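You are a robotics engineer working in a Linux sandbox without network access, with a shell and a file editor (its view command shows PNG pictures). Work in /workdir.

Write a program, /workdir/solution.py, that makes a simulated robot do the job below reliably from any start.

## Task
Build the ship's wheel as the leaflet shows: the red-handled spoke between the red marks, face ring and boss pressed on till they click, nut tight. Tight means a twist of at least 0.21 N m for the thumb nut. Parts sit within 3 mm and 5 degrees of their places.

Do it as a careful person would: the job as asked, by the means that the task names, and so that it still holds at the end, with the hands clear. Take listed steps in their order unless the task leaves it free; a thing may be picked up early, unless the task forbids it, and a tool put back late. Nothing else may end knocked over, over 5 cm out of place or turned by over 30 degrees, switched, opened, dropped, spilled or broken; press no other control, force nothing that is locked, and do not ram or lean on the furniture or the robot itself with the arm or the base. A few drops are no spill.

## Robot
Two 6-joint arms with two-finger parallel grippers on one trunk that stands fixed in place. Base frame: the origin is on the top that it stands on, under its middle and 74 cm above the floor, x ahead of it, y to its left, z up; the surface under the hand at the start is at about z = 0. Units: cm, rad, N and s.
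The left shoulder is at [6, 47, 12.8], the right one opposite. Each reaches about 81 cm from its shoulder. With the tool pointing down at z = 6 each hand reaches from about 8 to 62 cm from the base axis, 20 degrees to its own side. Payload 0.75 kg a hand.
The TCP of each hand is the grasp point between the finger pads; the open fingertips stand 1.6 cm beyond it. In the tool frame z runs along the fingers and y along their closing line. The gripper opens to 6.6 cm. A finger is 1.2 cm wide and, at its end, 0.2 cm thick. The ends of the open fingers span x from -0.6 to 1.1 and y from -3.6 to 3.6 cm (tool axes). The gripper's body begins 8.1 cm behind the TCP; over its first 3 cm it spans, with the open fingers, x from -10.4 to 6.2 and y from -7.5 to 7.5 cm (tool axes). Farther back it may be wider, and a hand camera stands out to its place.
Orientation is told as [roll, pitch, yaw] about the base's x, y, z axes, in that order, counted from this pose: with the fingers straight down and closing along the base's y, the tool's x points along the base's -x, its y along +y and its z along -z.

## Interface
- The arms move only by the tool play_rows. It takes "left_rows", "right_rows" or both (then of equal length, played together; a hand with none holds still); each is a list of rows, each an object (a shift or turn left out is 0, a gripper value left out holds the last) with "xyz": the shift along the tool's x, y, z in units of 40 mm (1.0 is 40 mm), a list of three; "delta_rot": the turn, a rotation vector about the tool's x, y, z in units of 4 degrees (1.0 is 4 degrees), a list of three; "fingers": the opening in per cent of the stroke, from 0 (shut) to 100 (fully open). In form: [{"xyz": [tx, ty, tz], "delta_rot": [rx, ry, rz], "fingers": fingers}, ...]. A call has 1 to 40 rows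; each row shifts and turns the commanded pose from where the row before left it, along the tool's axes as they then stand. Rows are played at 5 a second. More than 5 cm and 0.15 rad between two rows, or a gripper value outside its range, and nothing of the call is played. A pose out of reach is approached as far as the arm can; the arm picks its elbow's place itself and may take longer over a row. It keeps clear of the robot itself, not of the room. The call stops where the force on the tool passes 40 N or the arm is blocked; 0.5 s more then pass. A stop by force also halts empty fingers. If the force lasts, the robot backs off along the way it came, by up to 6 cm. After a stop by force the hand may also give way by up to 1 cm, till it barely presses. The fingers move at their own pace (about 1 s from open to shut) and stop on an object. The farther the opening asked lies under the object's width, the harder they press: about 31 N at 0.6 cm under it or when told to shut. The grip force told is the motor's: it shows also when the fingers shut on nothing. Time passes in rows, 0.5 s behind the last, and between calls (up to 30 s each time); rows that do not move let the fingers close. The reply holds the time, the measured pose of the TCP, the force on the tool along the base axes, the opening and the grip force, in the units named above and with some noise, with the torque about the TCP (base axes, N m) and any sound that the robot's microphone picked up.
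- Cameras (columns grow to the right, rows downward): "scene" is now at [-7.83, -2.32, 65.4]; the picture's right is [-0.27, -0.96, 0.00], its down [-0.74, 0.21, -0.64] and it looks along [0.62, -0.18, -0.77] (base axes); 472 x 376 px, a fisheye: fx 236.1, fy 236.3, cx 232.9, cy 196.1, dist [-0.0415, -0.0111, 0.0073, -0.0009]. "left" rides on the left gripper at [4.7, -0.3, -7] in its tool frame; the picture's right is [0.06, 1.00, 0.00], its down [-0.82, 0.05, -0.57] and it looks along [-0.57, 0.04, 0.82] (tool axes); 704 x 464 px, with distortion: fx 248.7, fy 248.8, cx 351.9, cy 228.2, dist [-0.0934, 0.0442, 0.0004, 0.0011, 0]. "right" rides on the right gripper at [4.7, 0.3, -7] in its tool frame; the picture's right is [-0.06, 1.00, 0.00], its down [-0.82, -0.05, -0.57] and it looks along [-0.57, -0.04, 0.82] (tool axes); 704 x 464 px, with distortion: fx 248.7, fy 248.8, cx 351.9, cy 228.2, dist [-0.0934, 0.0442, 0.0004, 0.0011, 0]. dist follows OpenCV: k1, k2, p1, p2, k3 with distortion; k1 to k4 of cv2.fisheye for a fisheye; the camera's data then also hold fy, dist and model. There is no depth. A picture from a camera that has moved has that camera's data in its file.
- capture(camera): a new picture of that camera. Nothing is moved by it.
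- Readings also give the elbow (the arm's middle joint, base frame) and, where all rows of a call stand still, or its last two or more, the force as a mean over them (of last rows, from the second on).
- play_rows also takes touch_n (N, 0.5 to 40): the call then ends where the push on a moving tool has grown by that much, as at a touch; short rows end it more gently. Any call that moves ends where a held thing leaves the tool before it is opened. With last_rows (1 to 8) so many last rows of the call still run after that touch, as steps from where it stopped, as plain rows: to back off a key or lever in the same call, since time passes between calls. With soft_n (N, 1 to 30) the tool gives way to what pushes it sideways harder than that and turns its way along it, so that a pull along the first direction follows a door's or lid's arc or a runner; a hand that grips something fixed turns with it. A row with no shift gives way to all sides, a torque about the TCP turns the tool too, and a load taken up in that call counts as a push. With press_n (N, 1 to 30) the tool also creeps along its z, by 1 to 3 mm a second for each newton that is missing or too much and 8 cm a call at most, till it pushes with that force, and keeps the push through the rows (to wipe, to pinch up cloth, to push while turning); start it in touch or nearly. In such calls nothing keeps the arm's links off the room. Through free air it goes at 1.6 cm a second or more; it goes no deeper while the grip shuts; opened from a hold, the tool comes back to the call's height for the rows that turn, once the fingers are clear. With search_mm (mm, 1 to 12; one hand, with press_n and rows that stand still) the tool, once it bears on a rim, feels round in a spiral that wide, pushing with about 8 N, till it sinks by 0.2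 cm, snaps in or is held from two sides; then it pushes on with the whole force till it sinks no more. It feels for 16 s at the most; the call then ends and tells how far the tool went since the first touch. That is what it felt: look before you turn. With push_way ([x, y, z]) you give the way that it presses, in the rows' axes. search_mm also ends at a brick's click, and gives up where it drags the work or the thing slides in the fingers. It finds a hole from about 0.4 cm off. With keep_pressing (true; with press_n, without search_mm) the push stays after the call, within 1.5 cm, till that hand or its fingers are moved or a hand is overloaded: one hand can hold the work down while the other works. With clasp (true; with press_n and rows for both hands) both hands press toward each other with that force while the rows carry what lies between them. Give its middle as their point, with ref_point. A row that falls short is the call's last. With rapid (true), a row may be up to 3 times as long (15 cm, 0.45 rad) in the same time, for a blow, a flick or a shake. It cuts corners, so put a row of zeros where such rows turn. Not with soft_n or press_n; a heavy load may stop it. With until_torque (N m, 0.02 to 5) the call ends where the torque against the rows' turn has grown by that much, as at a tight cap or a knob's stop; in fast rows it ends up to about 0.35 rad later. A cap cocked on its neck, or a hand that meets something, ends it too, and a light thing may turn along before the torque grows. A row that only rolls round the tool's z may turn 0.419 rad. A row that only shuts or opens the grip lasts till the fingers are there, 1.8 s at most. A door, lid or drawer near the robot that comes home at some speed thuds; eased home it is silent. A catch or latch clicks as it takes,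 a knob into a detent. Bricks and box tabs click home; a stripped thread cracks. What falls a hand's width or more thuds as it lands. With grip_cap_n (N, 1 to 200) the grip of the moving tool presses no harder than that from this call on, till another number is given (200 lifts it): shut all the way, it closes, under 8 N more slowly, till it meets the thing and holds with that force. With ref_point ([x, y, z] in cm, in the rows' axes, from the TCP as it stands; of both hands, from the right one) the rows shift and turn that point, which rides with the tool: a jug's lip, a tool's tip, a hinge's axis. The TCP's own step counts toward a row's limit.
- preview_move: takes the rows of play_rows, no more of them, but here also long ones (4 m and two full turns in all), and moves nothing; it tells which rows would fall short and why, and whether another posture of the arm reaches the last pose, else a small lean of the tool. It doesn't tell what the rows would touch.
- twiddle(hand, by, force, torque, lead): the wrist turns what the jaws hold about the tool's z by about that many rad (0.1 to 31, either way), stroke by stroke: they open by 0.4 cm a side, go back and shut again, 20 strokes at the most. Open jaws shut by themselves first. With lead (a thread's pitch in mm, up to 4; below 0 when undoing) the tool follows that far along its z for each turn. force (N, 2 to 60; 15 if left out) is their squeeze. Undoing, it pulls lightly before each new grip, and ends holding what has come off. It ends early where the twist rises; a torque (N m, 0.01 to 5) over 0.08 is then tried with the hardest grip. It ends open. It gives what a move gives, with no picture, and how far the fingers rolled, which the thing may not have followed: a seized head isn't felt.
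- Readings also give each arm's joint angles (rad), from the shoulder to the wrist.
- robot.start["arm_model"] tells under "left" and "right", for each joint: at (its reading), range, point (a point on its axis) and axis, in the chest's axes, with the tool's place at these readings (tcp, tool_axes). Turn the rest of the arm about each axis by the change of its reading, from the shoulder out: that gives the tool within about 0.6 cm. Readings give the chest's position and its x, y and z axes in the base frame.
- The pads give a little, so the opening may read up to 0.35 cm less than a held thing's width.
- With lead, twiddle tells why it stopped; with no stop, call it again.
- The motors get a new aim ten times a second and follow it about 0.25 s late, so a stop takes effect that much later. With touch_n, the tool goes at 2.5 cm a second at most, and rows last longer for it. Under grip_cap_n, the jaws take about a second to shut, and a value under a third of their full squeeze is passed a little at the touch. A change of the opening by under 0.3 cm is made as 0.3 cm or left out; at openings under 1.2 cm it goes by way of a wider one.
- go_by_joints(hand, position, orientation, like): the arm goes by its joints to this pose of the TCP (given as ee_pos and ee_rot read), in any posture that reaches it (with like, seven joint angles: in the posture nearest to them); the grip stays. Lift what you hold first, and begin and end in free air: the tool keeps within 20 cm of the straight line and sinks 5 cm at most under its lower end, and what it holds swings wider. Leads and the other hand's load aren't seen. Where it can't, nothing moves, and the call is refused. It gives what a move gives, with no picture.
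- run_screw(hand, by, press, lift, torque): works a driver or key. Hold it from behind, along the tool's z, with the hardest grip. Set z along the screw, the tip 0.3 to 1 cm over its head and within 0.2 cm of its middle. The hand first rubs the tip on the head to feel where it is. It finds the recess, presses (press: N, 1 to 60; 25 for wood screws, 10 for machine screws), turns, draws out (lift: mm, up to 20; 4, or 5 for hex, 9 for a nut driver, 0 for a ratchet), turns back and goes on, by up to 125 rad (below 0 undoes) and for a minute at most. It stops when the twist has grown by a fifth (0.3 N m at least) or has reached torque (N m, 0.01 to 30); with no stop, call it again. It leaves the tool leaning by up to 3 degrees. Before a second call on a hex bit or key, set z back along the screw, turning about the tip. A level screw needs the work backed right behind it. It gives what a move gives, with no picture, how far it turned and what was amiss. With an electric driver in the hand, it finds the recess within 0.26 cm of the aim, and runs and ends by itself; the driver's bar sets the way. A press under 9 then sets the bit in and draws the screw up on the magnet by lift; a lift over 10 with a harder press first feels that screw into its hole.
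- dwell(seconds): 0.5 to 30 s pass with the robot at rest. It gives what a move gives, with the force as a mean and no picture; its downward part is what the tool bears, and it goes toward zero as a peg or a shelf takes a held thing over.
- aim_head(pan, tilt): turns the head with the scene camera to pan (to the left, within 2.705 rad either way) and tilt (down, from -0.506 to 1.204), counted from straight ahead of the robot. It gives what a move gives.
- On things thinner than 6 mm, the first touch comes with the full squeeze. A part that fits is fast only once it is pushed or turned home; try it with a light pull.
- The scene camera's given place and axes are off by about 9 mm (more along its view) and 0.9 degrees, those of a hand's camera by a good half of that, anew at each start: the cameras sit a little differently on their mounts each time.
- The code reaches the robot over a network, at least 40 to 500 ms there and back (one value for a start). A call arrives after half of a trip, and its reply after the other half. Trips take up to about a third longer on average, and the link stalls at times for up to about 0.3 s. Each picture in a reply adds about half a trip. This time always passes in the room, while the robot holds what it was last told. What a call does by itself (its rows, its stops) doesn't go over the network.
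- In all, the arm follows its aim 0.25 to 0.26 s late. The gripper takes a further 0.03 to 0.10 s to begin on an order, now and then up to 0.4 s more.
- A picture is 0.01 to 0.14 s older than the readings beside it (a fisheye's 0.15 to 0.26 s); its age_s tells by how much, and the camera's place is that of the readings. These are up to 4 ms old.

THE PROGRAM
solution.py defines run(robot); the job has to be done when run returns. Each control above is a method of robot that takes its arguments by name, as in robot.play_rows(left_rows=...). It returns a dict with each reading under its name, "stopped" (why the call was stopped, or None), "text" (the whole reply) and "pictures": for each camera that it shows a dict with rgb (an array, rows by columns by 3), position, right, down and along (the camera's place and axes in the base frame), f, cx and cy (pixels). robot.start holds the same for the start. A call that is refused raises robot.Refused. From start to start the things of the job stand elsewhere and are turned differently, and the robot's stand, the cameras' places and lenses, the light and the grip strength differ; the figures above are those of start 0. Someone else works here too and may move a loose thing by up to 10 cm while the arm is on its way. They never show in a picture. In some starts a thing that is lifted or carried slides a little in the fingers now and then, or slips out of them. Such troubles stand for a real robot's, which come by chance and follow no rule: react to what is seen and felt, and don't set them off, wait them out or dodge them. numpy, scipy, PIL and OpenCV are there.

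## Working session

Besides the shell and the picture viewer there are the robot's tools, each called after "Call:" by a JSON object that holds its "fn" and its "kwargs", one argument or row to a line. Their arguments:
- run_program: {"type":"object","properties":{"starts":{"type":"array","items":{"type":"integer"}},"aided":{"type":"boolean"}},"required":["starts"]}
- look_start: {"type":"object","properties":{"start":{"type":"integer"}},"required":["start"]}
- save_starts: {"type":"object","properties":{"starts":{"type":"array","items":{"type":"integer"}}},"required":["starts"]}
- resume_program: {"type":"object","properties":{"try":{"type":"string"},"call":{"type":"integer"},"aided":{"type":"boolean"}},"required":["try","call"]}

Start 0 reads:
time: 0.0
left_ee_pos: [34.78, 6.91, 21.97]
left_ee_rot: [0.01, 0.007, -0.002]
left_ft_force: [0.3, 0.6, -0.5]
left_moment: [-0.04, 0.06, 0.01]
left_opening: 6.6
left_grip_force: 0.1
left_joint angles: [0.948, 0.529, 0.0, 0.831, 0.0, 1.794, 0.946]
left_elbow: [17.8, 30.5, 35.7]
right_ee_pos: [36.94, -19.69, 22.15]
right_ee_rot: [-0.005, 0.007, 0.002]
right_ft_force: [-0.1, -0.1, -0.2]
right_moment: [0.0, -0.02, -0.01]
right_opening: 6.6
right_grip_force: 0.0
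right_joint angles: [0.723, 0.188, 0.0, 1.351, 0.002, 1.613, 0.721]
right_elbow: [14.63, -39.42, 41.21]
chest position: [0.0, 0.0, 12.81]
chest axes: [[1.0, -0.0002, 0.0], [0.0002, 1.0, 0.0], [0.0, 0.0, 1.0]]
head pan, tilt: [-0.278, 0.876]
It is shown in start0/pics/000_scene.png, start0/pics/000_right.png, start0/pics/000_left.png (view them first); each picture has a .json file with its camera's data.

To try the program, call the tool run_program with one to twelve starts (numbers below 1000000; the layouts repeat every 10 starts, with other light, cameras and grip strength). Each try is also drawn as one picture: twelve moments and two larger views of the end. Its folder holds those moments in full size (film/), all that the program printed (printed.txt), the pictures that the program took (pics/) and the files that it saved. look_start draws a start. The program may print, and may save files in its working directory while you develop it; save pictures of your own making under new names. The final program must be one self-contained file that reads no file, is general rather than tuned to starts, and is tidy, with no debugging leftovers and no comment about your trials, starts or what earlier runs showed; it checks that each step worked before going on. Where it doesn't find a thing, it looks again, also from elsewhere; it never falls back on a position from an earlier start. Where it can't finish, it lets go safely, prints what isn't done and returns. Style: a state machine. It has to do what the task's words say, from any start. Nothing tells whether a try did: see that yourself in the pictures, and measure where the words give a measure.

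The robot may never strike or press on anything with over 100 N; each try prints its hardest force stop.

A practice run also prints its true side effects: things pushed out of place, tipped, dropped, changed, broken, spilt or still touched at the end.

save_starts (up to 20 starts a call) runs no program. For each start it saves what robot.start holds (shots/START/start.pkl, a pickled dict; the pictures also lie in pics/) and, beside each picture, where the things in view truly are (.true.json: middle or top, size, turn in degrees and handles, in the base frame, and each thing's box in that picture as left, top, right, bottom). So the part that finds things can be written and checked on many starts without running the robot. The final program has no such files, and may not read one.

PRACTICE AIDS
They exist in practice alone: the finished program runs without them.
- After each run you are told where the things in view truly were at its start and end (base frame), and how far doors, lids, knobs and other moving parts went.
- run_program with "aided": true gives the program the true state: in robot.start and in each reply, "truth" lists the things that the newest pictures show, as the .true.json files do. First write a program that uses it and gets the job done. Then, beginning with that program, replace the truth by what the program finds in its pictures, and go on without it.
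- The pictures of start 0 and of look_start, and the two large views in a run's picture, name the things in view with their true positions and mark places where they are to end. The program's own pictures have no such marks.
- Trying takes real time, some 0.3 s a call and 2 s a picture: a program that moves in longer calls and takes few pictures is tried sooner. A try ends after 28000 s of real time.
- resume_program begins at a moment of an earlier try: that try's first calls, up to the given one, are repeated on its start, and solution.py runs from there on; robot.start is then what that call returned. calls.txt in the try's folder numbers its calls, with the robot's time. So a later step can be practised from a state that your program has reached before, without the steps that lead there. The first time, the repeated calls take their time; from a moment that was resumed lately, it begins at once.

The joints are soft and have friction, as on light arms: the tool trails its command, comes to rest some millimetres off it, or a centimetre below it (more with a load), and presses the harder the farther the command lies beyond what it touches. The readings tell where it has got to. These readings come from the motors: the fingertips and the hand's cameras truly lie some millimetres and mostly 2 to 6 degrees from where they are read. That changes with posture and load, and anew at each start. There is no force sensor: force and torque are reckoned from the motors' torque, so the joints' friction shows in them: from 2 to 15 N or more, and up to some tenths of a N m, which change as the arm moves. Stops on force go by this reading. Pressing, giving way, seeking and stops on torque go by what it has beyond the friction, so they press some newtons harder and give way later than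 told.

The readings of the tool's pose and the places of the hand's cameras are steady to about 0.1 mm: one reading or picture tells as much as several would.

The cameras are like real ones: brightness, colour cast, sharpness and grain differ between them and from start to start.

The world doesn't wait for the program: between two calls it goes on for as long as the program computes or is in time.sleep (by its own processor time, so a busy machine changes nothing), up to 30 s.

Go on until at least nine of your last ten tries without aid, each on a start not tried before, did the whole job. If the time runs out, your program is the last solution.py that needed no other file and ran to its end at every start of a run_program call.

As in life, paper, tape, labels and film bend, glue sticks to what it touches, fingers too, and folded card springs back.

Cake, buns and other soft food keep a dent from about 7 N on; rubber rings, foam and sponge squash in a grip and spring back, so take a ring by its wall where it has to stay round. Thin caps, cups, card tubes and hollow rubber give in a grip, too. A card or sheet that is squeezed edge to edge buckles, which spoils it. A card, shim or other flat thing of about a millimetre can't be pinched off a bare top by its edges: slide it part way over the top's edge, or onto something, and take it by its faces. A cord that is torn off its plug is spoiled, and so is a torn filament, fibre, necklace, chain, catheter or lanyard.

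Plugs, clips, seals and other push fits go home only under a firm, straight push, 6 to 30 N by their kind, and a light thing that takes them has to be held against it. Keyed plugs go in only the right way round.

```bash
cd /workdir; ls -laR . | head -50; cat start0/pics/*.json; nproc; free -g; python3 -c "import cv2, scipy, numpy; print(cv2.__version__, scipy.__version__, numpy.__version__)"; pip list 2>/dev/null
```

```text
.:
total 16
drwxr-xr-x  4 agent agent 4096 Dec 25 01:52 .
drwxr-xr-x 22 root  root  4096 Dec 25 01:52 ..
drwxr-xr-x  2 agent agent 4096 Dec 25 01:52 pics
drwxr-xr-x  3 agent agent 4096 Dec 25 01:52 start0

./pics:
total 8
drwxr-xr-x 2 agent agent 4096 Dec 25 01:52 .
drwxr-xr-x 4 agent agent 4096 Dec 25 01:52 ..

./start0:
total 12
drwxr-xr-x 3 agent agent 4096 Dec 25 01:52 .
drwxr-xr-x 4 agent agent 4096 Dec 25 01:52 ..
drwxr-xr-x 2 agent agent 4096 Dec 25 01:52 pics

./start0/pics:
total 1108
drwxr-xr-x 2 agent agent   4096 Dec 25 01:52 .
drwxr-xr-x 3 agent agent   4096 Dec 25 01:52 ..
-rw-r--r-- 1 agent agent    272 Jan  1  1970 000_left.json
-rw-r--r-- 1 agent agent 389151 Jan  1  1970 000_left.png
-rw-r--r-- 1 agent agent    274 Jan  1  1970 000_right.json
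-rw-r--r-- 1 agent agent 422163 Jan  1  1970 000_right.png
-rw-r--r-- 1 agent agent    271 Jan  1  1970 000_scene.json
-rw-r--r-- 1 agent agent 291215 Jan  1  1970 000_scene.png
{"position": [30.14, 6.62, 29.03], "right": [-0.0591, 0.9982, 0.0129], "down": [0.8208, 0.0412, 0.5697], "along": [0.5681, 0.0442, -0.8218], "f": 248.7, "cx": 351.9, "cy": 228.2, "fy": 248.8, "dist": [-0.0934, 0.0442, 0.0004, 0.0011, 0], "model": "radial", "age_s": 0.103}{"position": [32.31, -19.39, 29.2], "right": [0.0581, 0.9983, -0.0055], "down": [0.8209, -0.0446, 0.5693], "along": [0.568, -0.0376, -0.8221], "f": 248.7, "cx": 351.9, "cy": 228.2, "fy": 248.8, "dist": [-0.0934, 0.0442, 0.0004, 0.0011, 0], "model": "radial", "age_s": 0.102}{"position": [-7.83, -2.32, 65.4], "right": [-0.2741, -0.9617, 0.0], "down": [-0.7389, 0.2106, -0.64], "along": [0.6155, -0.1755, -0.7683], "f": 236.1, "cx": 232.9, "cy": 196.1, "fy": 236.3, "dist": [-0.0415, -0.0111, 0.0073, -0.0009], "model": "fisheye", "age_s": 0.224}2
               total        used        free      shared  buff/cache   available
Mem:               3           0           3           0           0           3
Swap:              0           0           0
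4.12.0 1.16.1 2.3.5
```

View /workdir/start0/pics/000_scene.png

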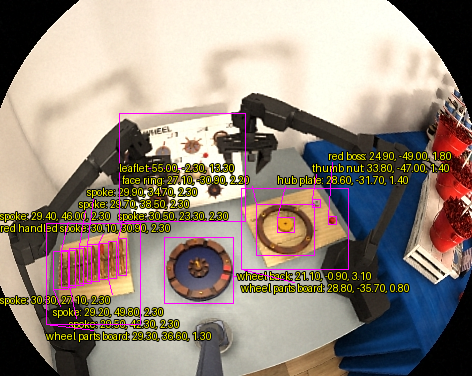

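View /workdir/start0/pics/000_right.png

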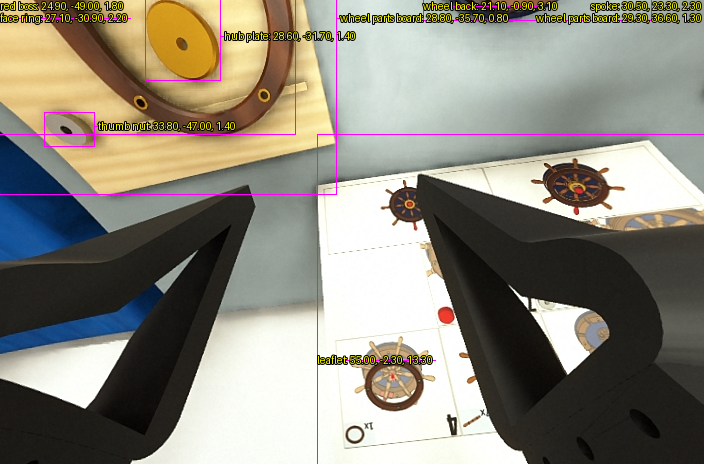

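View /workdir/start0/pics/000_left.png

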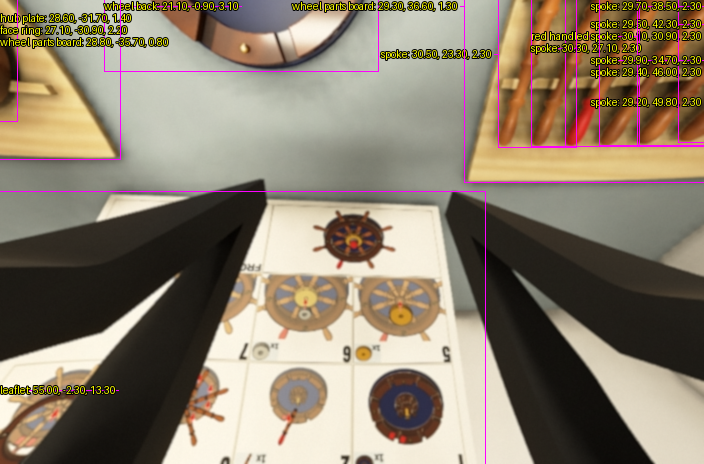

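Call:
{"fn": "save_starts", "kwargs": {
  "starts": [0,1,2,3,4,5,6,7,8,9,10,11,12,13,14,15,16,17,18,19]
}}

```text
shots/0: start.pkl, pics/000_scene.true.json, pics/000_right.true.json, pics/000_left.true.json
shots/1: start.pkl, pics/000_scene.true.json, pics/000_right.true.json, pics/000_left.true.json
shots/2: start.pkl, pics/000_scene.true.json, pics/000_right.true.json, pics/000_left.true.json
shots/3: start.pkl, pics/000_scene.true.json, pics/000_right.true.json, pics/000_left.true.json
shots/4: start.pkl, pics/000_scene.true.json, pics/000_right.true.json, pics/000_left.true.json
shots/5: start.pkl, pics/000_scene.true.json, pics/000_right.true.json, pics/000_left.true.json
shots/6: start.pkl, pics/000_scene.true.json, pics/000_right.true.json, pics/000_left.true.json
shots/7: start.pkl, pics/000_scene.true.json, pics/000_right.true.json, pics/000_left.true.json
shots/8: start.pkl, pics/000_scene.true.json, pics/000_right.true.json, pics/000_left.true.json
shots/9: start.pkl, pics/000_scene.true.json, pics/000_right.true.json, pics/000_left.true.json
shots/10: start.pkl, pics/000_scene.true.json, pics/000_right.true.json, pics/000_left.true.json
shots/11: start.pkl, pics/000_scene.true.json, pics/000_right.true.json, pics/000_left.true.json
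shots/12: start.pkl, pics/000_scene.true.json, pics/000_right.true.json, pics/000_left.true.json
shots/13: start.pkl, pics/000_scene.true.json, pics/000_right.true.json, pics/000_left.true.json
shots/14: start.pkl, pics/000_scene.true.json, pics/000_right.true.json, pics/000_left.true.json
shots/15: start.pkl, pics/000_scene.true.json, pics/000_right.true.json, pics/000_left.true.json
shots/16: start.pkl, pics/000_scene.true.json, pics/000_right.true.json, pics/000_left.true.json
shots/17: start.pkl, pics/000_scene.true.json, pics/000_right.true.json, pics/000_left.true.json
shots/18: start.pkl, pics/000_scene.true.json, pics/000_right.true.json, pics/000_left.true.json
shots/19: start.pkl, pics/000_scene.true.json, pics/000_right.true.json, pics/000_left.true.json
```

Call:
{"fn": "look_start", "kwargs": {
  "start": 1
}}

```text
time: 0.0
left_ee_pos: [33.29, 11.95, 22.0]
left_ee_rot: [0.01, 0.01, -0.002]
left_ft_force: [0.8, -0.2, -0.1]
left_moment: [0.03, 0.01, -0.02]
left_opening: 6.6
left_grip_force: 0.0
left_joint angles: [0.908, 0.309, 0.0, 1.182, 0.002, 1.665, 0.906]
left_elbow: [15.1, 35.29, 39.6]
right_ee_pos: [33.22, -12.26, 22.08]
right_ee_rot: [-0.011, 0.009, 0.0]
right_ft_force: [0.6, -0.5, -0.3]
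right_moment: [0.05, -0.01, 0.01]
right_opening: 6.6
right_grip_force: 0.1
right_joint angles: [0.906, 0.298, 0.0, 1.196, 0.0, 1.662, 0.906]
right_elbow: [14.9, -35.61, 39.7]
chest position: [-0.0, 0.01, 12.79]
chest axes: [[1.0, -0.0002, 0.0], [0.0002, 1.0, 0.0], [0.0, 0.0, 1.0]]
head pan, tilt: [-0.14, 1.182]
pictures: runs/002_start1/pics/000_scene.png, runs/002_start1/pics/000_right.png, runs/002_start1/pics/000_left.png
```

```bash
cd /workdir; ls shots/0 shots/0/pics; python3 -c "
import pickle, json
s=pickle.load(open('shots/0/start.pkl','rb'))
for k,v in s.items():
    if k=='pictures':
        for c,p in v.items(): print(c,{a:(b if a!='rgb' else b.shape) for a,b in p.items()})
    else: print(k,repr(v))
"; cat shots/0/pics/000_scene.true.json
```

```text
shots/0:
pics
start.pkl

shots/0/pics:
000_left.json
000_left.png
000_left.true.json
000_right.json
000_right.png
000_right.true.json
000_scene.json
000_scene.png
000_scene.true.json
stopped None
text 'time: 0.0\nleft_ee_pos: [34.78, 6.91, 21.97]\nleft_ee_rot: [0.01, 0.007, -0.002]\nleft_ft_force: [0.3, 0.6, -0.5]\nleft_moment: [-0.04, 0.06, 0.01]\nleft_opening: 6.6\nleft_grip_force: 0.1\nleft_joint angles: [0.948, 0.529, 0.0, 0.831, 0.0, 1.794, 0.946]\nleft_elbow: [17.8, 30.5, 35.7]\nright_ee_pos: [36.94, -19.69, 22.15]\nright_ee_rot: [-0.005, 0.007, 0.002]\nright_ft_force: [-0.1, -0.1, -0.2]\nright_moment: [0.0, -0.02, -0.01]\nright_opening: 6.6\nright_grip_force: 0.0\nright_joint angles: [0.723, 0.188, 0.0, 1.351, 0.002, 1.613, 0.721]\nright_elbow: [14.63, -39.42, 41.21]\nchest position: [0.0, 0.0, 12.81]\nchest axes: [[1.0, -0.0002, 0.0], [0.0002, 1.0, 0.0], [0.0, 0.0, 1.0]]\nhead pan, tilt: [-0.278, 0.876]'
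time 0.0
left_ee_pos [34.78, 6.91, 21.97]
left_ee_rot [0.01, 0.007, -0.002]
left_ft_force [0.3, 0.6, -0.5]
left_moment [-0.04, 0.06, 0.01]
left_opening 6.6
left_grip_force 0.1
left_joint angles [0.948, 0.529, 0.0, 0.831, 0.0, 1.794, 0.946]
left_elbow [17.8, 30.5, 35.7]
right_ee_pos [36.94, -19.69, 22.15]
right_ee_rot [-0.005, 0.007, 0.002]
right_ft_force [-0.1, -0.1, -0.2]
right_moment [0.0, -0.02, -0.01]
right_opening 6.6
right_grip_force 0.0
right_joint angles [0.723, 0.188, 0.0, 1.351, 0.002, 1.613, 0.721]
right_elbow [14.63, -39.42, 41.21]
chest position [0.0, 0.0, 12.81]
chest axes [[1.0, -0.0002, 0.0], [0.0002, 1.0, 0.0], [0.0, 0.0, 1.0]]
head pan, tilt [-0.278, 0.876]
scene {'position': array([-7.83, -2.32, 65.4 ]), 'right': array([-0.2741, -0.9617,  0.    ]), 'down': array([-0.7389,  0.2106, -0.64  ]), 'along': array([ 0.6155, -0.1755, -0.7683]), 'f': 236.1, 'cx': 232.9, 'cy': 196.1, 'fy': 236.3, 'dist': array([-0.0415, -0.0111,  0.0073, -0.0009]), 'model': 'fisheye', 'age_s': 0.224, 'rgb': (376, 472, 3)}
right {'position': array([ 32.31, -19.39,  29.2 ]), 'right': array([ 0.0581,  0.9983, -0.0055]), 'down': array([ 0.8209, -0.0446,  0.5693]), 'along': array([ 0.568 , -0.0376, -0.8221]), 'f': 248.7, 'cx': 351.9, 'cy': 228.2, 'fy': 248.8, 'dist': array([-0.0934,  0.0442,  0.0004,  0.0011,  0.    ]), 'model': 'radial', 'age_s': 0.102, 'rgb': (464, 704, 3)}
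left {'position': array([30.14,  6.62, 29.03]), 'right': array([-0.0591,  0.9982,  0.0129]), 'down': array([0.8208, 0.0412, 0.5697]), 'along': array([ 0.5681,  0.0442, -0.8218]), 'f': 248.7, 'cx': 351.9, 'cy': 228.2, 'fy': 248.8, 'dist': array([-0.0934,  0.0442,  0.0004,  0.0011,  0.    ]), 'model': 'radial', 'age_s': 0.103, 'rgb': (464, 704, 3)}
arm_model {'left': {'at': [0.94824, 0.52936, 0.0, 0.83147, 0.00017, 1.79472, 0.94667], 'range': [[-3.05433, 3.05433], [-1.81514, 1.22173], [0.0, 0.0], [0.03491, 3.10669], [-3.05433, 3.05433], [-1.8326, 2.19911], [-3.05433, 3.05433]], 'point': [[6.0, 47.0, -4.8], [6.0, 47.0, 0.0], [6.0, 47.0, 0.0], [17.83, 30.52, 22.89], [29.24, 14.62, 27.06], [34.94, 6.68, 29.14], [34.85, 6.8, 18.67]], 'axis': [[0.0, 0.0, -1.0], [0.8124, 0.5831, 0.0], [0.0, 0.0, 0.0], [0.8124, 0.5831, 0.0], [-0.5703, 0.7946, -0.2084], [0.8124, 0.5831, -0.0001], [0.0083, -0.0113, 0.9999]], 'slides': [False, False, False, False, False, False, False], 'tcp': [34.78, 6.91, 9.17], 'tool_axes': [[-1.0, 0.0009, 0.0075], [0.001, 0.9999, 0.0113], [-0.0075, 0.0113, -0.9999]]}, 'right': {'at': [0.72257, 0.18867, 0.0, 1.35019, 0.00122, 1.61286, 0.72012], 'range': [[-3.05433, 3.05433], [-1.81514, 1.22173], [0.0, 0.0], [0.03491, 3.10669], [-3.05433, 3.05433], [-1.8326, 2.19911], [-3.05433, 3.05433]], 'point': [[6.0, -47.0, -4.8], [6.0, -47.0, 0.0], [6.0, -47.0, 0.0], [14.61, -39.41, 28.35], [29.6, -26.19, 28.99], [37.1, -19.58, 29.31], [37.01, -19.64, 18.84]], 'axis': [[0.0, 0.0, 1.0], [-0.6613, 0.7501, 0.0], [0.0, 0.0, 0.0], [-0.6613, 0.7501, 0.0], [0.7497, 0.661, 0.0318], [-0.6613, 0.7501, 0.0012], [-0.0085, -0.0058, -0.9999]], 'slides': [False, False, False, False, False, False, False], 'tcp': [36.94, -19.7, 9.34], 'tool_axes': [[-1.0, -0.0016, 0.0077], [-0.0016, 1.0, -0.0058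], [-0.0077, -0.0058, -1.0]]}}
{"time_s": 0.0, "things": [{"name": "wheel back", "centre": [21.1, -0.9, 3.1], "size": [20.0, 20.0, 6.2], "yaw": 152.0, "tilt": 0, "foot_top_z": [0.0, 6.2], "box": [164, 237, 233, 303]}, {"name": "red handled spoke", "centre": [30.1, 30.9, 2.3], "size": [1.5, 1.5, 13.1], "yaw": -87.0, "tilt": 90, "foot_top_z": [1.5, 3.2], "box": [98, 243, 108, 279]}, {"name": "spoke", "centre": [30.3, 27.1, 2.3], "size": [1.5, 1.5, 13.1], "yaw": -87.0, "tilt": 90, "foot_top_z": [1.5, 3.2], "box": [108, 241, 116, 278]}, {"name": "spoke", "centre": [30.5, 23.3, 2.3], "size": [1.5, 1.5, 13.1], "yaw": -87.0, "tilt": 90, "foot_top_z": [1.5, 3.2], "box": [118, 238, 126, 275]}, {"name": "spoke", "centre": [29.2, 49.8, 2.3], "size": [1.5, 1.5, 13.1], "yaw": -87.0, "tilt": 90, "foot_top_z": [1.5, 3.2], "box": [53, 251, 68, 289]}, {"name": "spoke", "centre": [29.4, 46.0, 2.3], "size": [1.5, 1.5, 13.1], "yaw": -87.0, "tilt": 90, "foot_top_z": [1.5, 3.2], "box": [61, 250, 75, 287]}, {"name": "spoke", "centre": [29.5, 42.3, 2.3], "size": [1.5, 1.5, 13.1], "yaw": -87.0, "tilt": 90, "foot_top_z": [1.5, 3.2], "box": [69, 248, 83, 285]}, {"name": "spoke", "centre": [29.7, 38.5, 2.3], "size": [1.5, 1.5, 13.1], "yaw": -87.0, "tilt": 90, "foot_top_z": [1.5, 3.2], "box": [79, 246, 91, 283]}, {"name": "spoke", "centre": [29.9, 34.7, 2.3], "size": [1.5, 1.5, 13.1], "yaw": -87.0, "tilt": 90, "foot_top_z": [1.5, 3.2], "box": [87, 244, 99, 281]}, {"name": "hub plate", "centre": [28.6, -31.7, 1.4], "size": [5.6, 5.3, 1.0], "yaw": -88.0, "tilt": 0, "foot_top_z": [0.9, 1.9], "box": [277, 217, 294, 232]}, {"name": "face ring", "centre": [27.1, -30.9, 2.2], "size": [18.8, 18.8, 1.2], "yaw": 16.0, "tilt": 0, "foot_top_z": [1.6, 2.8], "box": [256, 204, 314, 255]}, {"name": "thumb nut", "centre":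 [33.8, -47.0, 1.4], "size": [3.0, 3.0, 1.0], "yaw": -88.0, "tilt": 0, "foot_top_z": [0.9, 1.9], "box": [312, 199, 320, 207]}, {"name": "red boss", "centre": [24.9, -49.0, 1.8], "size": [2.6, 2.6, 1.7], "yaw": 179.0, "tilt": 0, "foot_top_z": [0.9, 2.6], "box": [328, 216, 336, 224]}, {"name": "leaflet", "centre": [55.0, -2.3, 13.3], "size": [42.0, 19.3, 26.5], "yaw": -91.0, "tilt": 0, "foot_top_z": [0.0, 26.5], "box": [119, 113, 245, 221]}, {"name": "wheel parts board", "centre": [28.8, -35.7, 0.8], "size": [31.0, 24.0, 1.6], "yaw": -88.0, "tilt": 0, "foot_top_z": [0.0, 1.6], "box": [241, 188, 348, 269]}, {"name": "wheel parts board", "centre": [29.3, 36.6, 1.3], "size": [31.0, 24.0, 2.5], "yaw": -87.0, "tilt": 0, "foot_top_z": [0.0, 2.5], "box": [46, 223, 140, 324]}]}
```

View /workdir/runs/002_start1/pics/000_scene.png

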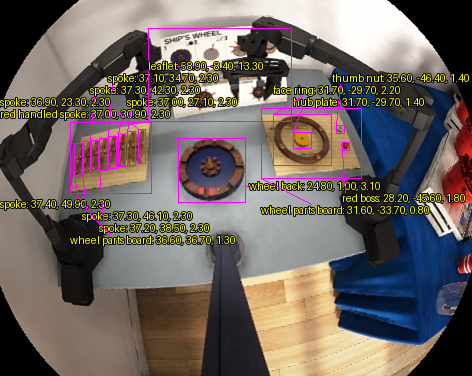

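```bash
cd /workdir; mkdir -p tmp; cat > tmp/a.py <<'E'
import pickle, json, numpy as np, cv2
ims=[]
for i in range(20):
    s=pickle.load(open(f'shots/{i}/start.pkl','rb'))
    T={}
    for c in ['scene','left','right']:
        for t in json.load(open(f'shots/{i}/pics/000_{c}.true.json'))['things']:
            T[(t['name'],tuple(t['centre']))]=t
    print('---',i, s['left_ee_pos'],s['right_ee_pos'],s['head pan, tilt'], s['pictures']['scene']['position'], s['pictures']['scene']['rgb'].shape,s['pictures']['scene']['f'], s['pictures']['left']['rgb'].shape, s['pictures']['left']['f'],s['arm_model']['left']['point'][1])
    if i<11:
      for k,t in sorted(T.items()):
        print('  ',t['name'],t['centre'],t['size'],t['yaw'],t['tilt'],t['foot_top_z'])
    ims.append(cv2.resize(s['pictures']['scene']['rgb'],(472,376)))
cv2.imwrite('tmp/scenes.png',np.vstack([np.hstack(ims[r*4:r*4+4]) for r in range(3)])[...,::-1])
E
python3 tmp/a.py
```

```text
--- 0 [34.78, 6.91, 21.97] [36.94, -19.69, 22.15] [-0.278, 0.876] [-7.83 -2.32 65.4 ] (376, 472, 3) 236.1 (464, 704, 3) 248.7 [6.0, 47.0, 0.0]
   face ring [27.1, -30.9, 2.2] [18.8, 18.8, 1.2] 16.0 0 [1.6, 2.8]
   hub plate [28.6, -31.7, 1.4] [5.6, 5.3, 1.0] -88.0 0 [0.9, 1.9]
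   leaflet [55.0, -2.3, 13.3] [42.0, 19.3, 26.5] -91.0 0 [0.0, 26.5]
   red boss [24.9, -49.0, 1.8] [2.6, 2.6, 1.7] 179.0 0 [0.9, 2.6]
   red handled spoke [30.1, 30.9, 2.3] [1.5, 1.5, 13.1] -87.0 90 [1.5, 3.2]
   spoke [29.2, 49.8, 2.3] [1.5, 1.5, 13.1] -87.0 90 [1.5, 3.2]
   spoke [29.4, 46.0, 2.3] [1.5, 1.5, 13.1] -87.0 90 [1.5, 3.2]
   spoke [29.5, 42.3, 2.3] [1.5, 1.5, 13.1] -87.0 90 [1.5, 3.2]
   spoke [29.7, 38.5, 2.3] [1.5, 1.5, 13.1] -87.0 90 [1.5, 3.2]
   spoke [29.9, 34.7, 2.3] [1.5, 1.5, 13.1] -87.0 90 [1.5, 3.2]
   spoke [30.3, 27.1, 2.3] [1.5, 1.5, 13.1] -87.0 90 [1.5, 3.2]
   spoke [30.5, 23.3, 2.3] [1.5, 1.5, 13.1] -87.0 90 [1.5, 3.2]
   thumb nut [33.8, -47.0, 1.4] [3.0, 3.0, 1.0] -88.0 0 [0.9, 1.9]
   wheel back [21.1, -0.9, 3.1] [20.0, 20.0, 6.2] 152.0 0 [0.0, 6.2]
   wheel parts board [28.8, -35.7, 0.8] [31.0, 24.0, 1.6] -88.0 0 [0.0, 1.6]
   wheel parts board [29.3, 36.6, 1.3] [31.0, 24.0, 2.5] -87.0 0 [0.0, 2.5]
--- 1 [33.29, 11.95, 22.0] [33.22, -12.26, 22.08] [-0.14, 1.182] [-9.84 -0.86 63.14] (376, 472, 3) 236.1 (464, 704, 3) 248.7 [6.0, 47.0, 0.0]
   face ring [31.7, -29.7, 2.2] [18.8, 18.8, 1.2] -92.0 0 [1.6, 2.8]
   hub plate [31.7, -29.7, 1.4] [5.6, 5.3, 1.0] -92.0 0 [0.9, 1.9]
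   leaflet [58.9, -8.4, 13.3] [42.0, 19.3, 26.5] -86.0 0 [0.0, 26.5]
   red boss [28.2, -45.6, 1.8] [2.6, 2.6, 1.7] -32.0 0 [0.9, 2.6]
   red handled spoke [37.0, 30.9, 2.3] [1.5, 1.5, 13.1] -91.0 90 [1.5, 3.2]
   spoke [36.9, 23.3, 2.3] [1.5, 1.5, 13.1] -91.0 90 [1.5, 3.2]
   spoke [37.0, 27.1, 2.3] [1.5, 1.5, 13.1] -91.0 90 [1.5, 3.2]
   spoke [37.1, 34.7, 2.3] [1.5, 1.5, 13.1] -91.0 90 [1.5, 3.2]
   spoke [37.2, 38.5, 2.3] [1.5, 1.5, 13.1] -91.0 90 [1.5, 3.2]
   spoke [37.3, 42.3, 2.3] [1.5, 1.5, 13.1] -91.0 90 [1.5, 3.2]
   spoke [37.3, 46.1, 2.3] [1.5, 1.5, 13.1] -91.0 90 [1.5, 3.2]
   spoke [37.4, 49.9, 2.3] [1.5, 1.5, 13.1] -91.0 90 [1.5, 3.2]
   thumb nut [35.6, -46.4, 1.4] [3.0, 3.0, 1.0] 76.0 0 [0.9, 1.9]
   wheel back [24.8, 1.0, 3.1] [20.0, 20.0, 6.2] 76.0 0 [0.0, 6.2]
   wheel parts board [31.6, -33.7, 0.8] [31.0, 24.0, 1.6] -92.0 0 [0.0, 1.6]
   wheel parts board [36.6, 36.7, 1.3] [31.0, 24.0, 2.5] -91.0 0 [0.0, 2.5]
--- 2 [31.85, 15.55, 22.06] [32.61, -13.85, 25.86] [-0.255, 0.848] [-7.61 -2.18 65.65] (376, 472, 3) 236.1 (464, 704, 3) 248.7 [6.0, 47.0, 0.0]
   face ring [29.5, -29.3, 2.2] [18.8, 18.8, 1.2] -76.0 0 [1.6, 2.8]
   hub plate [29.5, -29.3, 1.4] [5.6, 5.3, 1.0] -76.0 0 [0.9, 1.9]
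   leaflet [60.4, 3.5, 13.3] [42.0, 19.3, 26.5] -91.0 0 [0.0, 26.5]
   red boss [29.0, -45.5, 1.8] [2.6, 2.6, 1.7] -76.0 0 [0.9, 2.6]
   red handled spoke [35.9, 30.9, 2.3] [1.5, 1.5, 13.1] -93.0 90 [1.5, 3.2]
   spoke [35.5, 23.3, 2.3] [1.5, 1.5, 13.1] -93.0 90 [1.5, 3.2]
   spoke [35.7, 27.1, 2.3] [1.5, 1.5, 13.1] -93.0 90 [1.5, 3.2]
   spoke [36.1, 34.7, 2.3] [1.5, 1.5, 13.1] -93.0 90 [1.5, 3.2]
   spoke [36.3, 38.5, 2.3] [1.5, 1.5, 13.1] -93.0 90 [1.5, 3.2]
   spoke [36.5, 42.3, 2.3] [1.5, 1.5, 13.1] -93.0 90 [1.5, 3.2]
   spoke [36.7, 46.1, 2.3] [1.5, 1.5, 13.1] -93.0 90 [1.5, 3.2]
   spoke [36.9, 49.9, 2.3] [1.5, 1.5, 13.1] -93.0 90 [1.5, 3.2]
   thumb nut [37.7, -43.3, 1.4] [3.0, 3.0, 1.0] -76.0 0 [0.9, 1.9]
   wheel back [29.7, 1.7, 3.1] [20.0, 20.0, 6.2] -31.0 0 [0.0, 6.2]
   wheel parts board [30.5, -33.2, 0.8] [31.0, 24.0, 1.6] -76.0 0 [0.0, 1.6]
   wheel parts board [35.6, 36.7, 1.3] [31.0, 24.0, 2.5] -93.0 0 [0.0, 2.5]
--- 3 [34.57, 7.8, 21.95] [42.24, -29.58, 22.15] [-0.037, 1.201] [-9.95 -0.22 63.03] (376, 472, 3) 236.1 (464, 704, 3) 248.7 [6.0, 47.0, 0.0]
   face ring [30.7, -27.6, 2.2] [18.8, 18.8, 1.2] 91.0 0 [1.6, 2.8]
   hub plate [20.1, -49.1, 1.4] [5.6, 5.3, 1.0] 93.0 0 [0.9, 1.9]
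   leaflet [61.2, 8.3, 13.3] [42.0, 19.3, 26.5] -91.0 0 [0.0, 26.5]
   red boss [26.2, -45.8, 1.8] [2.6, 2.6, 1.7] -92.0 0 [0.9, 2.6]
   red handled spoke [34.7, 27.6, 2.3] [1.5, 1.5, 13.1] -81.0 90 [1.5, 3.2]
   spoke [31.8, 46.3, 2.3] [1.5, 1.5, 13.1] -81.0 90 [1.5, 3.2]
   spoke [32.4, 42.6, 2.3] [1.5, 1.5, 13.1] -81.0 90 [1.5, 3.2]
   spoke [33.0, 38.8, 2.3] [1.5, 1.5, 13.1] -81.0 90 [1.5, 3.2]
   spoke [33.5, 35.1, 2.3] [1.5, 1.5, 13.1] -81.0 90 [1.5, 3.2]
   spoke [34.1, 31.3, 2.3] [1.5, 1.5, 13.1] -81.0 90 [1.5, 3.2]
   spoke [35.2, 23.8, 2.3] [1.5, 1.5, 13.1] -81.0 90 [1.5, 3.2]
   spoke [35.8, 20.0, 2.3] [1.5, 1.5, 13.1] -81.0 90 [1.5, 3.2]
   thumb nut [35.2, -46.1, 1.4] [3.0, 3.0, 1.0] -92.0 0 [0.9, 1.9]
   wheel back [24.2, 0.2, 3.1] [20.0, 20.0, 6.2] 138.0 0 [0.0, 6.2]
   wheel parts board [31.1, -34.5, 0.8] [31.0, 24.0, 1.6] -92.0 0 [0.0, 1.6]
   wheel parts board [33.3, 33.2, 1.3] [31.0, 24.0, 2.5] -81.0 0 [0.0, 2.5]
--- 4 [37.07, 19.51, 22.09] [34.22, -9.03, 21.88] [0.187, 1.0] [-8.47  1.42 64.41] (376, 472, 3) 236.1 (464, 704, 3) 248.7 [6.0, 47.0, 0.0]
   face ring [32.1, -21.4, 2.2] [18.8, 18.8, 1.2] -82.0 0 [1.6, 2.8]
   hub plate [32.1, -21.4, 1.4] [5.6, 5.3, 1.0] -82.0 0 [0.9, 1.9]
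   leaflet [60.3, 5.8, 13.3] [42.0, 19.3, 26.5] -93.0 0 [0.0, 26.5]
   red boss [32.0, -38.7, 1.8] [2.6, 2.6, 1.7] 98.0 0 [0.9, 2.6]
   red handled spoke [30.3, 31.1, 2.3] [1.5, 1.5, 13.1] -90.0 90 [1.5, 3.2]
   spoke [30.3, 23.5, 2.3] [1.5, 1.5, 13.1] -90.0 90 [1.5, 3.2]
   spoke [30.3, 27.3, 2.3] [1.5, 1.5, 13.1] -90.0 90 [1.5, 3.2]
   spoke [30.3, 34.9, 2.3] [1.5, 1.5, 13.1] -90.0 90 [1.5, 3.2]
   spoke [30.3, 38.7, 2.3] [1.5, 1.5, 13.1] -90.0 90 [1.5, 3.2]
   spoke [30.4, 42.5, 2.3] [1.5, 1.5, 13.1] -90.0 90 [1.5, 3.2]
   spoke [30.4, 46.3, 2.3] [1.5, 1.5, 13.1] -90.0 90 [1.5, 3.2]
   spoke [30.4, 50.1, 2.3] [1.5, 1.5, 13.1] -90.0 90 [1.5, 3.2]
   thumb nut [39.6, -38.9, 1.4] [3.0, 3.0, 1.0] 140.0 0 [0.9, 1.9]
   wheel back [25.2, 8.2, 3.1] [20.0, 20.0, 6.2] 86.0 0 [0.0, 6.2]
   wheel parts board [29.8, 36.9, 1.3] [31.0, 24.0, 2.5] -90.0 0 [0.0, 2.5]
   wheel parts board [32.7, -25.3, 0.8] [31.0, 24.0, 1.6] -82.0 0 [0.0, 1.6]
--- 5 [32.89, 13.31, 22.0] [32.56, -14.03, 24.91] [-0.101, 1.058] [-8.81 -0.73 63.98] (376, 472, 3) 236.1 (464, 704, 3) 248.7 [6.0, 47.0, 0.0]
   face ring [28.1, -32.5, 2.2] [18.8, 18.8, 1.2] -178.0 0 [1.6, 2.8]
   hub plate [41.1, -17.8, 1.2] [5.6, 5.3, 1.0] 7.0 15 [0.0, 2.5]
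   leaflet [61.0, 1.5, 13.3] [42.0, 19.3, 26.5] -90.0 0 [0.0, 26.5]
   red boss [25.6, -45.6, 1.8] [2.6, 2.6, 1.7] -86.0 0 [0.9, 2.6]
   red handled spoke [35.7, 29.0, 2.3] [1.5, 1.5, 13.1] -98.0 90 [1.5, 3.2]
   spoke [34.7, 21.5, 2.3] [1.5, 1.5, 13.1] -98.0 90 [1.5, 3.2]
   spoke [35.2, 25.3, 2.3] [1.5, 1.5, 13.1] -98.0 90 [1.5, 3.2]
   spoke [36.2, 32.8, 2.3] [1.5, 1.5, 13.1] -98.0 90 [1.5, 3.2]
   spoke [36.7, 36.6, 2.3] [1.5, 1.5, 13.1] -98.0 90 [1.5, 3.2]
   spoke [37.2, 40.3, 2.3] [1.5, 1.5, 13.1] -98.0 90 [1.5, 3.2]
   spoke [37.7, 44.1, 2.3] [1.5, 1.5, 13.1] -98.0 90 [1.5, 3.2]
   spoke [38.2, 47.9, 2.3] [1.5, 1.5, 13.1] -98.0 90 [1.5, 3.2]
   thumb nut [34.6, -45.0, 1.4] [3.0, 3.0, 1.0] -86.0 0 [0.9, 1.9]
   wheel back [29.9, -0.3, 3.1] [20.0, 20.0, 6.2] 161.0 0 [0.0, 6.2]
   wheel parts board [29.4, -33.8, 0.8] [31.0, 24.0, 1.6] -86.0 0 [0.0, 1.6]
   wheel parts board [35.9, 34.9, 1.3] [31.0, 24.0, 2.5] -98.0 0 [0.0, 2.5]
--- 6 [32.05, 15.17, 22.14] [32.55, -13.94, 22.03] [0.232, 1.201] [-10.11   1.39  63.03] (376, 472, 3) 236.1 (464, 704, 3) 248.7 [6.0, 47.0, 0.0]
   face ring [29.9, -28.4, 2.2] [18.8, 18.8, 1.2] 170.0 0 [1.6, 2.8]
   hub plate [31.0, -31.2, 1.4] [5.6, 5.3, 1.0] -94.0 0 [0.9, 1.9]
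   leaflet [59.5, -1.5, 13.3] [42.0, 19.3, 26.5] -90.0 0 [0.0, 26.5]
   red boss [25.5, -46.3, 1.8] [2.6, 2.6, 1.7] -94.0 0 [0.9, 2.6]
   red handled spoke [32.9, 30.3, 2.3] [1.5, 1.5, 13.1] -89.0 90 [1.5, 3.2]
   spoke [32.7, 45.5, 2.3] [1.5, 1.5, 13.1] -89.0 90 [1.5, 3.2]
   spoke [32.7, 49.3, 2.3] [1.5, 1.5, 13.1] -89.0 90 [1.5, 3.2]
   spoke [32.8, 37.9, 2.3] [1.5, 1.5, 13.1] -89.0 90 [1.5, 3.2]
   spoke [32.8, 41.7, 2.3] [1.5, 1.5, 13.1] -89.0 90 [1.5, 3.2]
   spoke [32.9, 26.5, 2.3] [1.5, 1.5, 13.1] -89.0 90 [1.5, 3.2]
   spoke [32.9, 34.1, 2.3] [1.5, 1.5, 13.1] -89.0 90 [1.5, 3.2]
   spoke [33.0, 22.7, 2.3] [1.5, 1.5, 13.1] -89.0 90 [1.5, 3.2]
   thumb nut [34.5, -46.9, 1.4] [3.0, 3.0, 1.0] -94.0 0 [0.9, 1.9]
   wheel back [34.9, 1.8, 3.1] [20.0, 20.0, 6.2] 157.0 0 [0.0, 6.2]
   wheel parts board [30.8, -35.1, 0.8] [31.0, 24.0, 1.6] -94.0 0 [0.0, 1.6]
   wheel parts board [32.3, 36.1, 1.3] [31.0, 24.0, 2.5] -89.0 0 [0.0, 2.5]
--- 7 [32.64, 13.92, 26.87] [32.6, -13.81, 22.1] [-0.271, 1.025] [-8.79 -1.99 64.22] (376, 472, 3) 236.1 (464, 704, 3) 248.7 [6.0, 47.0, 0.0]
   face ring [34.3, -27.2, 2.2] [18.8, 18.8, 1.2] -87.0 0 [1.6, 2.8]
   hub plate [23.7, -44.7, 1.4] [5.6, 5.3, 1.0] 66.0 0 [0.9, 1.9]
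   leaflet [60.1, 1.2, 13.3] [42.0, 19.3, 26.5] -91.0 0 [0.0, 26.5]
   red boss [32.1, -41.2, 1.8] [2.6, 2.6, 1.7] -132.0 0 [0.9, 2.6]
   red handled spoke [27.7, 32.4, 2.3] [1.5, 1.5, 13.1] -98.0 90 [1.5, 3.2]
   spoke [26.6, 24.9, 2.3] [1.5, 1.5, 13.1] -98.0 90 [1.5, 3.2]
   spoke [27.2, 28.6, 2.3] [1.5, 1.5, 13.1] -98.0 90 [1.5, 3.2]
   spoke [28.3, 36.1, 2.3] [1.5, 1.5, 13.1] -98.0 90 [1.5, 3.2]
   spoke [28.8, 39.9, 2.3] [1.5, 1.5, 13.1] -98.0 90 [1.5, 3.2]
   spoke [29.3, 43.7, 2.3] [1.5, 1.5, 13.1] -98.0 90 [1.5, 3.2]
   spoke [29.9, 47.4, 2.3] [1.5, 1.5, 13.1] -98.0 90 [1.5, 3.2]
   spoke [30.4, 51.2, 2.3] [1.5, 1.5, 13.1] -98.0 90 [1.5, 3.2]
   thumb nut [39.7, -42.4, 1.4] [3.0, 3.0, 1.0] -87.0 0 [0.9, 1.9]
   wheel back [26.4, 1.5, 3.1] [20.0, 20.0, 6.2] -19.0 0 [0.0, 6.2]
   wheel parts board [28.0, 38.2, 1.3] [31.0, 24.0, 2.5] -98.0 0 [0.0, 2.5]
   wheel parts board [34.6, -31.2, 0.8] [31.0, 24.0, 1.6] -87.0 0 [0.0, 1.6]
--- 8 [27.26, 9.97, 27.93] [37.01, -19.49, 22.12] [-0.021, 1.1] [-9.11 -0.15 63.67] (376, 472, 3) 236.1 (464, 704, 3) 248.7 [6.0, 47.0, 0.0]
   face ring [30.1, -28.7, 2.2] [18.8, 18.8, 1.2] 74.0 0 [1.6, 2.8]
   hub plate [30.9, -33.2, 1.4] [5.6, 5.3, 1.0] -88.0 0 [0.9, 1.9]
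   leaflet [59.4, 2.6, 13.3] [42.0, 19.3, 26.5] -94.0 0 [0.0, 26.5]
   red boss [26.3, -47.2, 1.8] [2.6, 2.6, 1.7] -174.0 0 [0.9, 2.6]
   red handled spoke [30.0, 30.1, 2.3] [1.5, 1.5, 13.1] -100.0 90 [1.5, 3.2]
   spoke [28.7, 22.6, 2.3] [1.5, 1.5, 13.1] -100.0 90 [1.5, 3.2]
   spoke [29.4, 26.3, 2.3] [1.5, 1.5, 13.1] -100.0 90 [1.5, 3.2]
   spoke [30.7, 33.8, 2.3] [1.5, 1.5, 13.1] -100.0 90 [1.5, 3.2]
   spoke [31.4, 37.5, 2.3] [1.5, 1.5, 13.1] -100.0 90 [1.5, 3.2]
   spoke [32.0, 41.3, 2.3] [1.5, 1.5, 13.1] -100.0 90 [1.5, 3.2]
   spoke [32.7, 45.0, 2.3] [1.5, 1.5, 13.1] -100.0 90 [1.5, 3.2]
   spoke [33.4, 48.8, 2.3] [1.5, 1.5, 13.1] -100.0 90 [1.5, 3.2]
   thumb nut [35.9, -48.6, 1.4] [3.0, 3.0, 1.0] -88.0 0 [0.9, 1.9]
   wheel back [32.4, 2.8, 3.1] [20.0, 20.0, 6.2] -35.0 0 [0.0, 6.2]
   wheel parts board [30.5, 35.9, 1.3] [31.0, 24.0, 2.5] -100.0 0 [0.0, 2.5]
   wheel parts board [31.0, -37.2, 0.8] [31.0, 24.0, 1.6] -88.0 0 [0.0, 1.6]
--- 9 [33.14, 12.6, 22.1] [30.17, -18.6, 24.6] [-0.188, 1.049] [-8.84 -1.37 64.03] (376, 472, 3) 236.1 (464, 704, 3) 248.7 [6.0, 47.0, 0.0]
   face ring [28.7, -33.0, 2.2] [18.8, 18.8, 1.2] -3.0 0 [1.6, 2.8]
   hub plate [29.2, -32.1, 1.4] [5.6, 5.3, 1.0] -89.0 0 [0.9, 1.9]
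   leaflet [59.9, 7.2, 13.3] [42.0, 19.3, 26.5] -87.0 0 [0.0, 26.5]
   red boss [25.0, -47.7, 1.8] [2.6, 2.6, 1.7] -89.0 0 [0.9, 2.6]
   red handled spoke [29.8, 32.6, 2.3] [1.5, 1.5, 13.1] -102.0 90 [1.5, 3.2]
   spoke [28.2, 25.1, 2.3] [1.5, 1.5, 13.1] -102.0 90 [1.5, 3.2]
   spoke [29.0, 28.8, 2.3] [1.5, 1.5, 13.1] -102.0 90 [1.5, 3.2]
   spoke [30.6, 36.3, 2.3] [1.5, 1.5, 13.1] -102.0 90 [1.5, 3.2]
   spoke [31.4, 40.0, 2.3] [1.5, 1.5, 13.1] -102.0 90 [1.5, 3.2]
   spoke [32.2, 43.7, 2.3] [1.5, 1.5, 13.1] -102.0 90 [1.5, 3.2]
   spoke [32.9, 47.4, 2.3] [1.5, 1.5, 13.1] -102.0 90 [1.5, 3.2]
   spoke [33.7, 51.1, 2.3] [1.5, 1.5, 13.1] -102.0 90 [1.5, 3.2]
   thumb nut [34.0, -47.6, 1.4] [3.0, 3.0, 1.0] -89.0 0 [0.9, 1.9]
   wheel back [25.5, 0.2, 3.1] [20.0, 20.0, 6.2] 33.0 0 [0.0, 6.2]
   wheel parts board [29.3, -36.1, 0.8] [31.0, 24.0, 1.6] -89.0 0 [0.0, 1.6]
   wheel parts board [30.4, 38.3, 1.3] [31.0, 24.0, 2.5] -102.0 0 [0.0, 2.5]
--- 10 [33.21, 12.47, 22.08] [29.58, -19.53, 30.51] [0.002, 1.201] [-9.95  0.   63.02] (376, 472, 3) 236.1 (464, 704, 3) 248.7 [6.0, 47.0, 0.0]
   face ring [27.1, -30.9, 2.2] [18.8, 18.8, 1.2] 16.0 0 [1.6, 2.8]
   hub plate [28.6, -31.7, 1.4] [5.6, 5.3, 1.0] -88.0 0 [0.9, 1.9]
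   leaflet [55.0, -2.3, 13.3] [42.0, 19.3, 26.5] -91.0 0 [0.0, 26.5]
   red boss [24.9, -49.0, 1.8] [2.6, 2.6, 1.7] 179.0 0 [0.9, 2.6]
   red handled spoke [30.1, 30.9, 2.3] [1.5, 1.5, 13.1] -87.0 90 [1.5, 3.2]
   spoke [29.2, 49.8, 2.3] [1.5, 1.5, 13.1] -87.0 90 [1.5, 3.2]
   spoke [29.4, 46.0, 2.3] [1.5, 1.5, 13.1] -87.0 90 [1.5, 3.2]
   spoke [29.5, 42.3, 2.3] [1.5, 1.5, 13.1] -87.0 90 [1.5, 3.2]
   spoke [29.7, 38.5, 2.3] [1.5, 1.5, 13.1] -87.0 90 [1.5, 3.2]
   spoke [29.9, 34.7, 2.3] [1.5, 1.5, 13.1] -87.0 90 [1.5, 3.2]
   spoke [30.3, 27.1, 2.3] [1.5, 1.5, 13.1] -87.0 90 [1.5, 3.2]
   spoke [30.5, 23.3, 2.3] [1.5, 1.5, 13.1] -87.0 90 [1.5, 3.2]
   thumb nut [33.8, -47.0, 1.4] [3.0, 3.0, 1.0] -88.0 0 [0.9, 1.9]
   wheel back [21.1, -0.9, 3.1] [20.0, 20.0, 6.2] 152.0 0 [0.0, 6.2]
   wheel parts board [28.8, -35.7, 0.8] [31.0, 24.0, 1.6] -88.0 0 [0.0, 1.6]
   wheel parts board [29.3, 36.6, 1.3] [31.0, 24.0, 2.5] -87.0 0 [0.0, 2.5]
--- 11 [34.0, 9.87, 21.96] [36.68, -20.13, 22.14] [0.321, 1.201] [-10.25   1.91  63.02] (376, 472, 3) 236.1 (464, 704, 3) 248.7 [6.0, 47.0, 0.0]
--- 12 [33.89, 10.55, 26.38] [37.47, -18.64, 22.1] [0.19, 1.011] [-8.56  1.44 64.31] (376, 472, 3) 236.1 (464, 704, 3) 248.7 [6.0, 47.0, 0.0]
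--- 13 [34.38, 8.49, 21.97] [35.13, -22.72, 24.6] [-0.178, 0.979] [-8.31 -1.38 64.56] (376, 472, 3) 236.1 (464, 704, 3) 248.7 [6.0, 47.0, 0.0]
--- 14 [37.39, 18.77, 22.07] [27.25, -9.92, 27.94] [-0.058, 1.108] [-9.2  -0.39 63.61] (376, 472, 3) 236.1 (464, 704, 3) 248.7 [6.0, 47.0, 0.0]
--- 15 [32.82, 13.45, 26.71] [27.17, -10.09, 22.12] [0.244, 0.77] [-7.15  2.2  66.34] (376, 472, 3) 236.1 (464, 704, 3) 248.7 [6.0, 47.0, 0.0]
--- 16 [32.77, 13.48, 22.12] [32.2, -14.69, 22.05] [-0.246, 1.201] [-10.13  -1.48  63.02] (376, 472, 3) 236.1 (464, 704, 3) 248.7 [6.0, 47.0, 0.0]
--- 17 [32.73, 13.67, 26.39] [32.05, -15.02, 22.12] [-0.255, 0.885] [-7.83 -2.13 65.33] (376, 472, 3) 236.1 (464, 704, 3) 248.7 [6.0, 47.0, 0.0]
--- 18 [33.4, 11.8, 22.0] [32.75, -13.52, 25.59] [0.295, 1.121] [-9.57  1.96 63.53] (376, 472, 3) 236.1 (464, 704, 3) 248.7 [6.0, 47.0, 0.0]
--- 19 [34.43, 8.44, 22.01] [32.89, -13.15, 25.48] [-0.15, 1.091] [-9.11 -1.04 63.74] (376, 472, 3) 236.1 (464, 704, 3) 248.7 [6.0, 47.0, 0.0]
```

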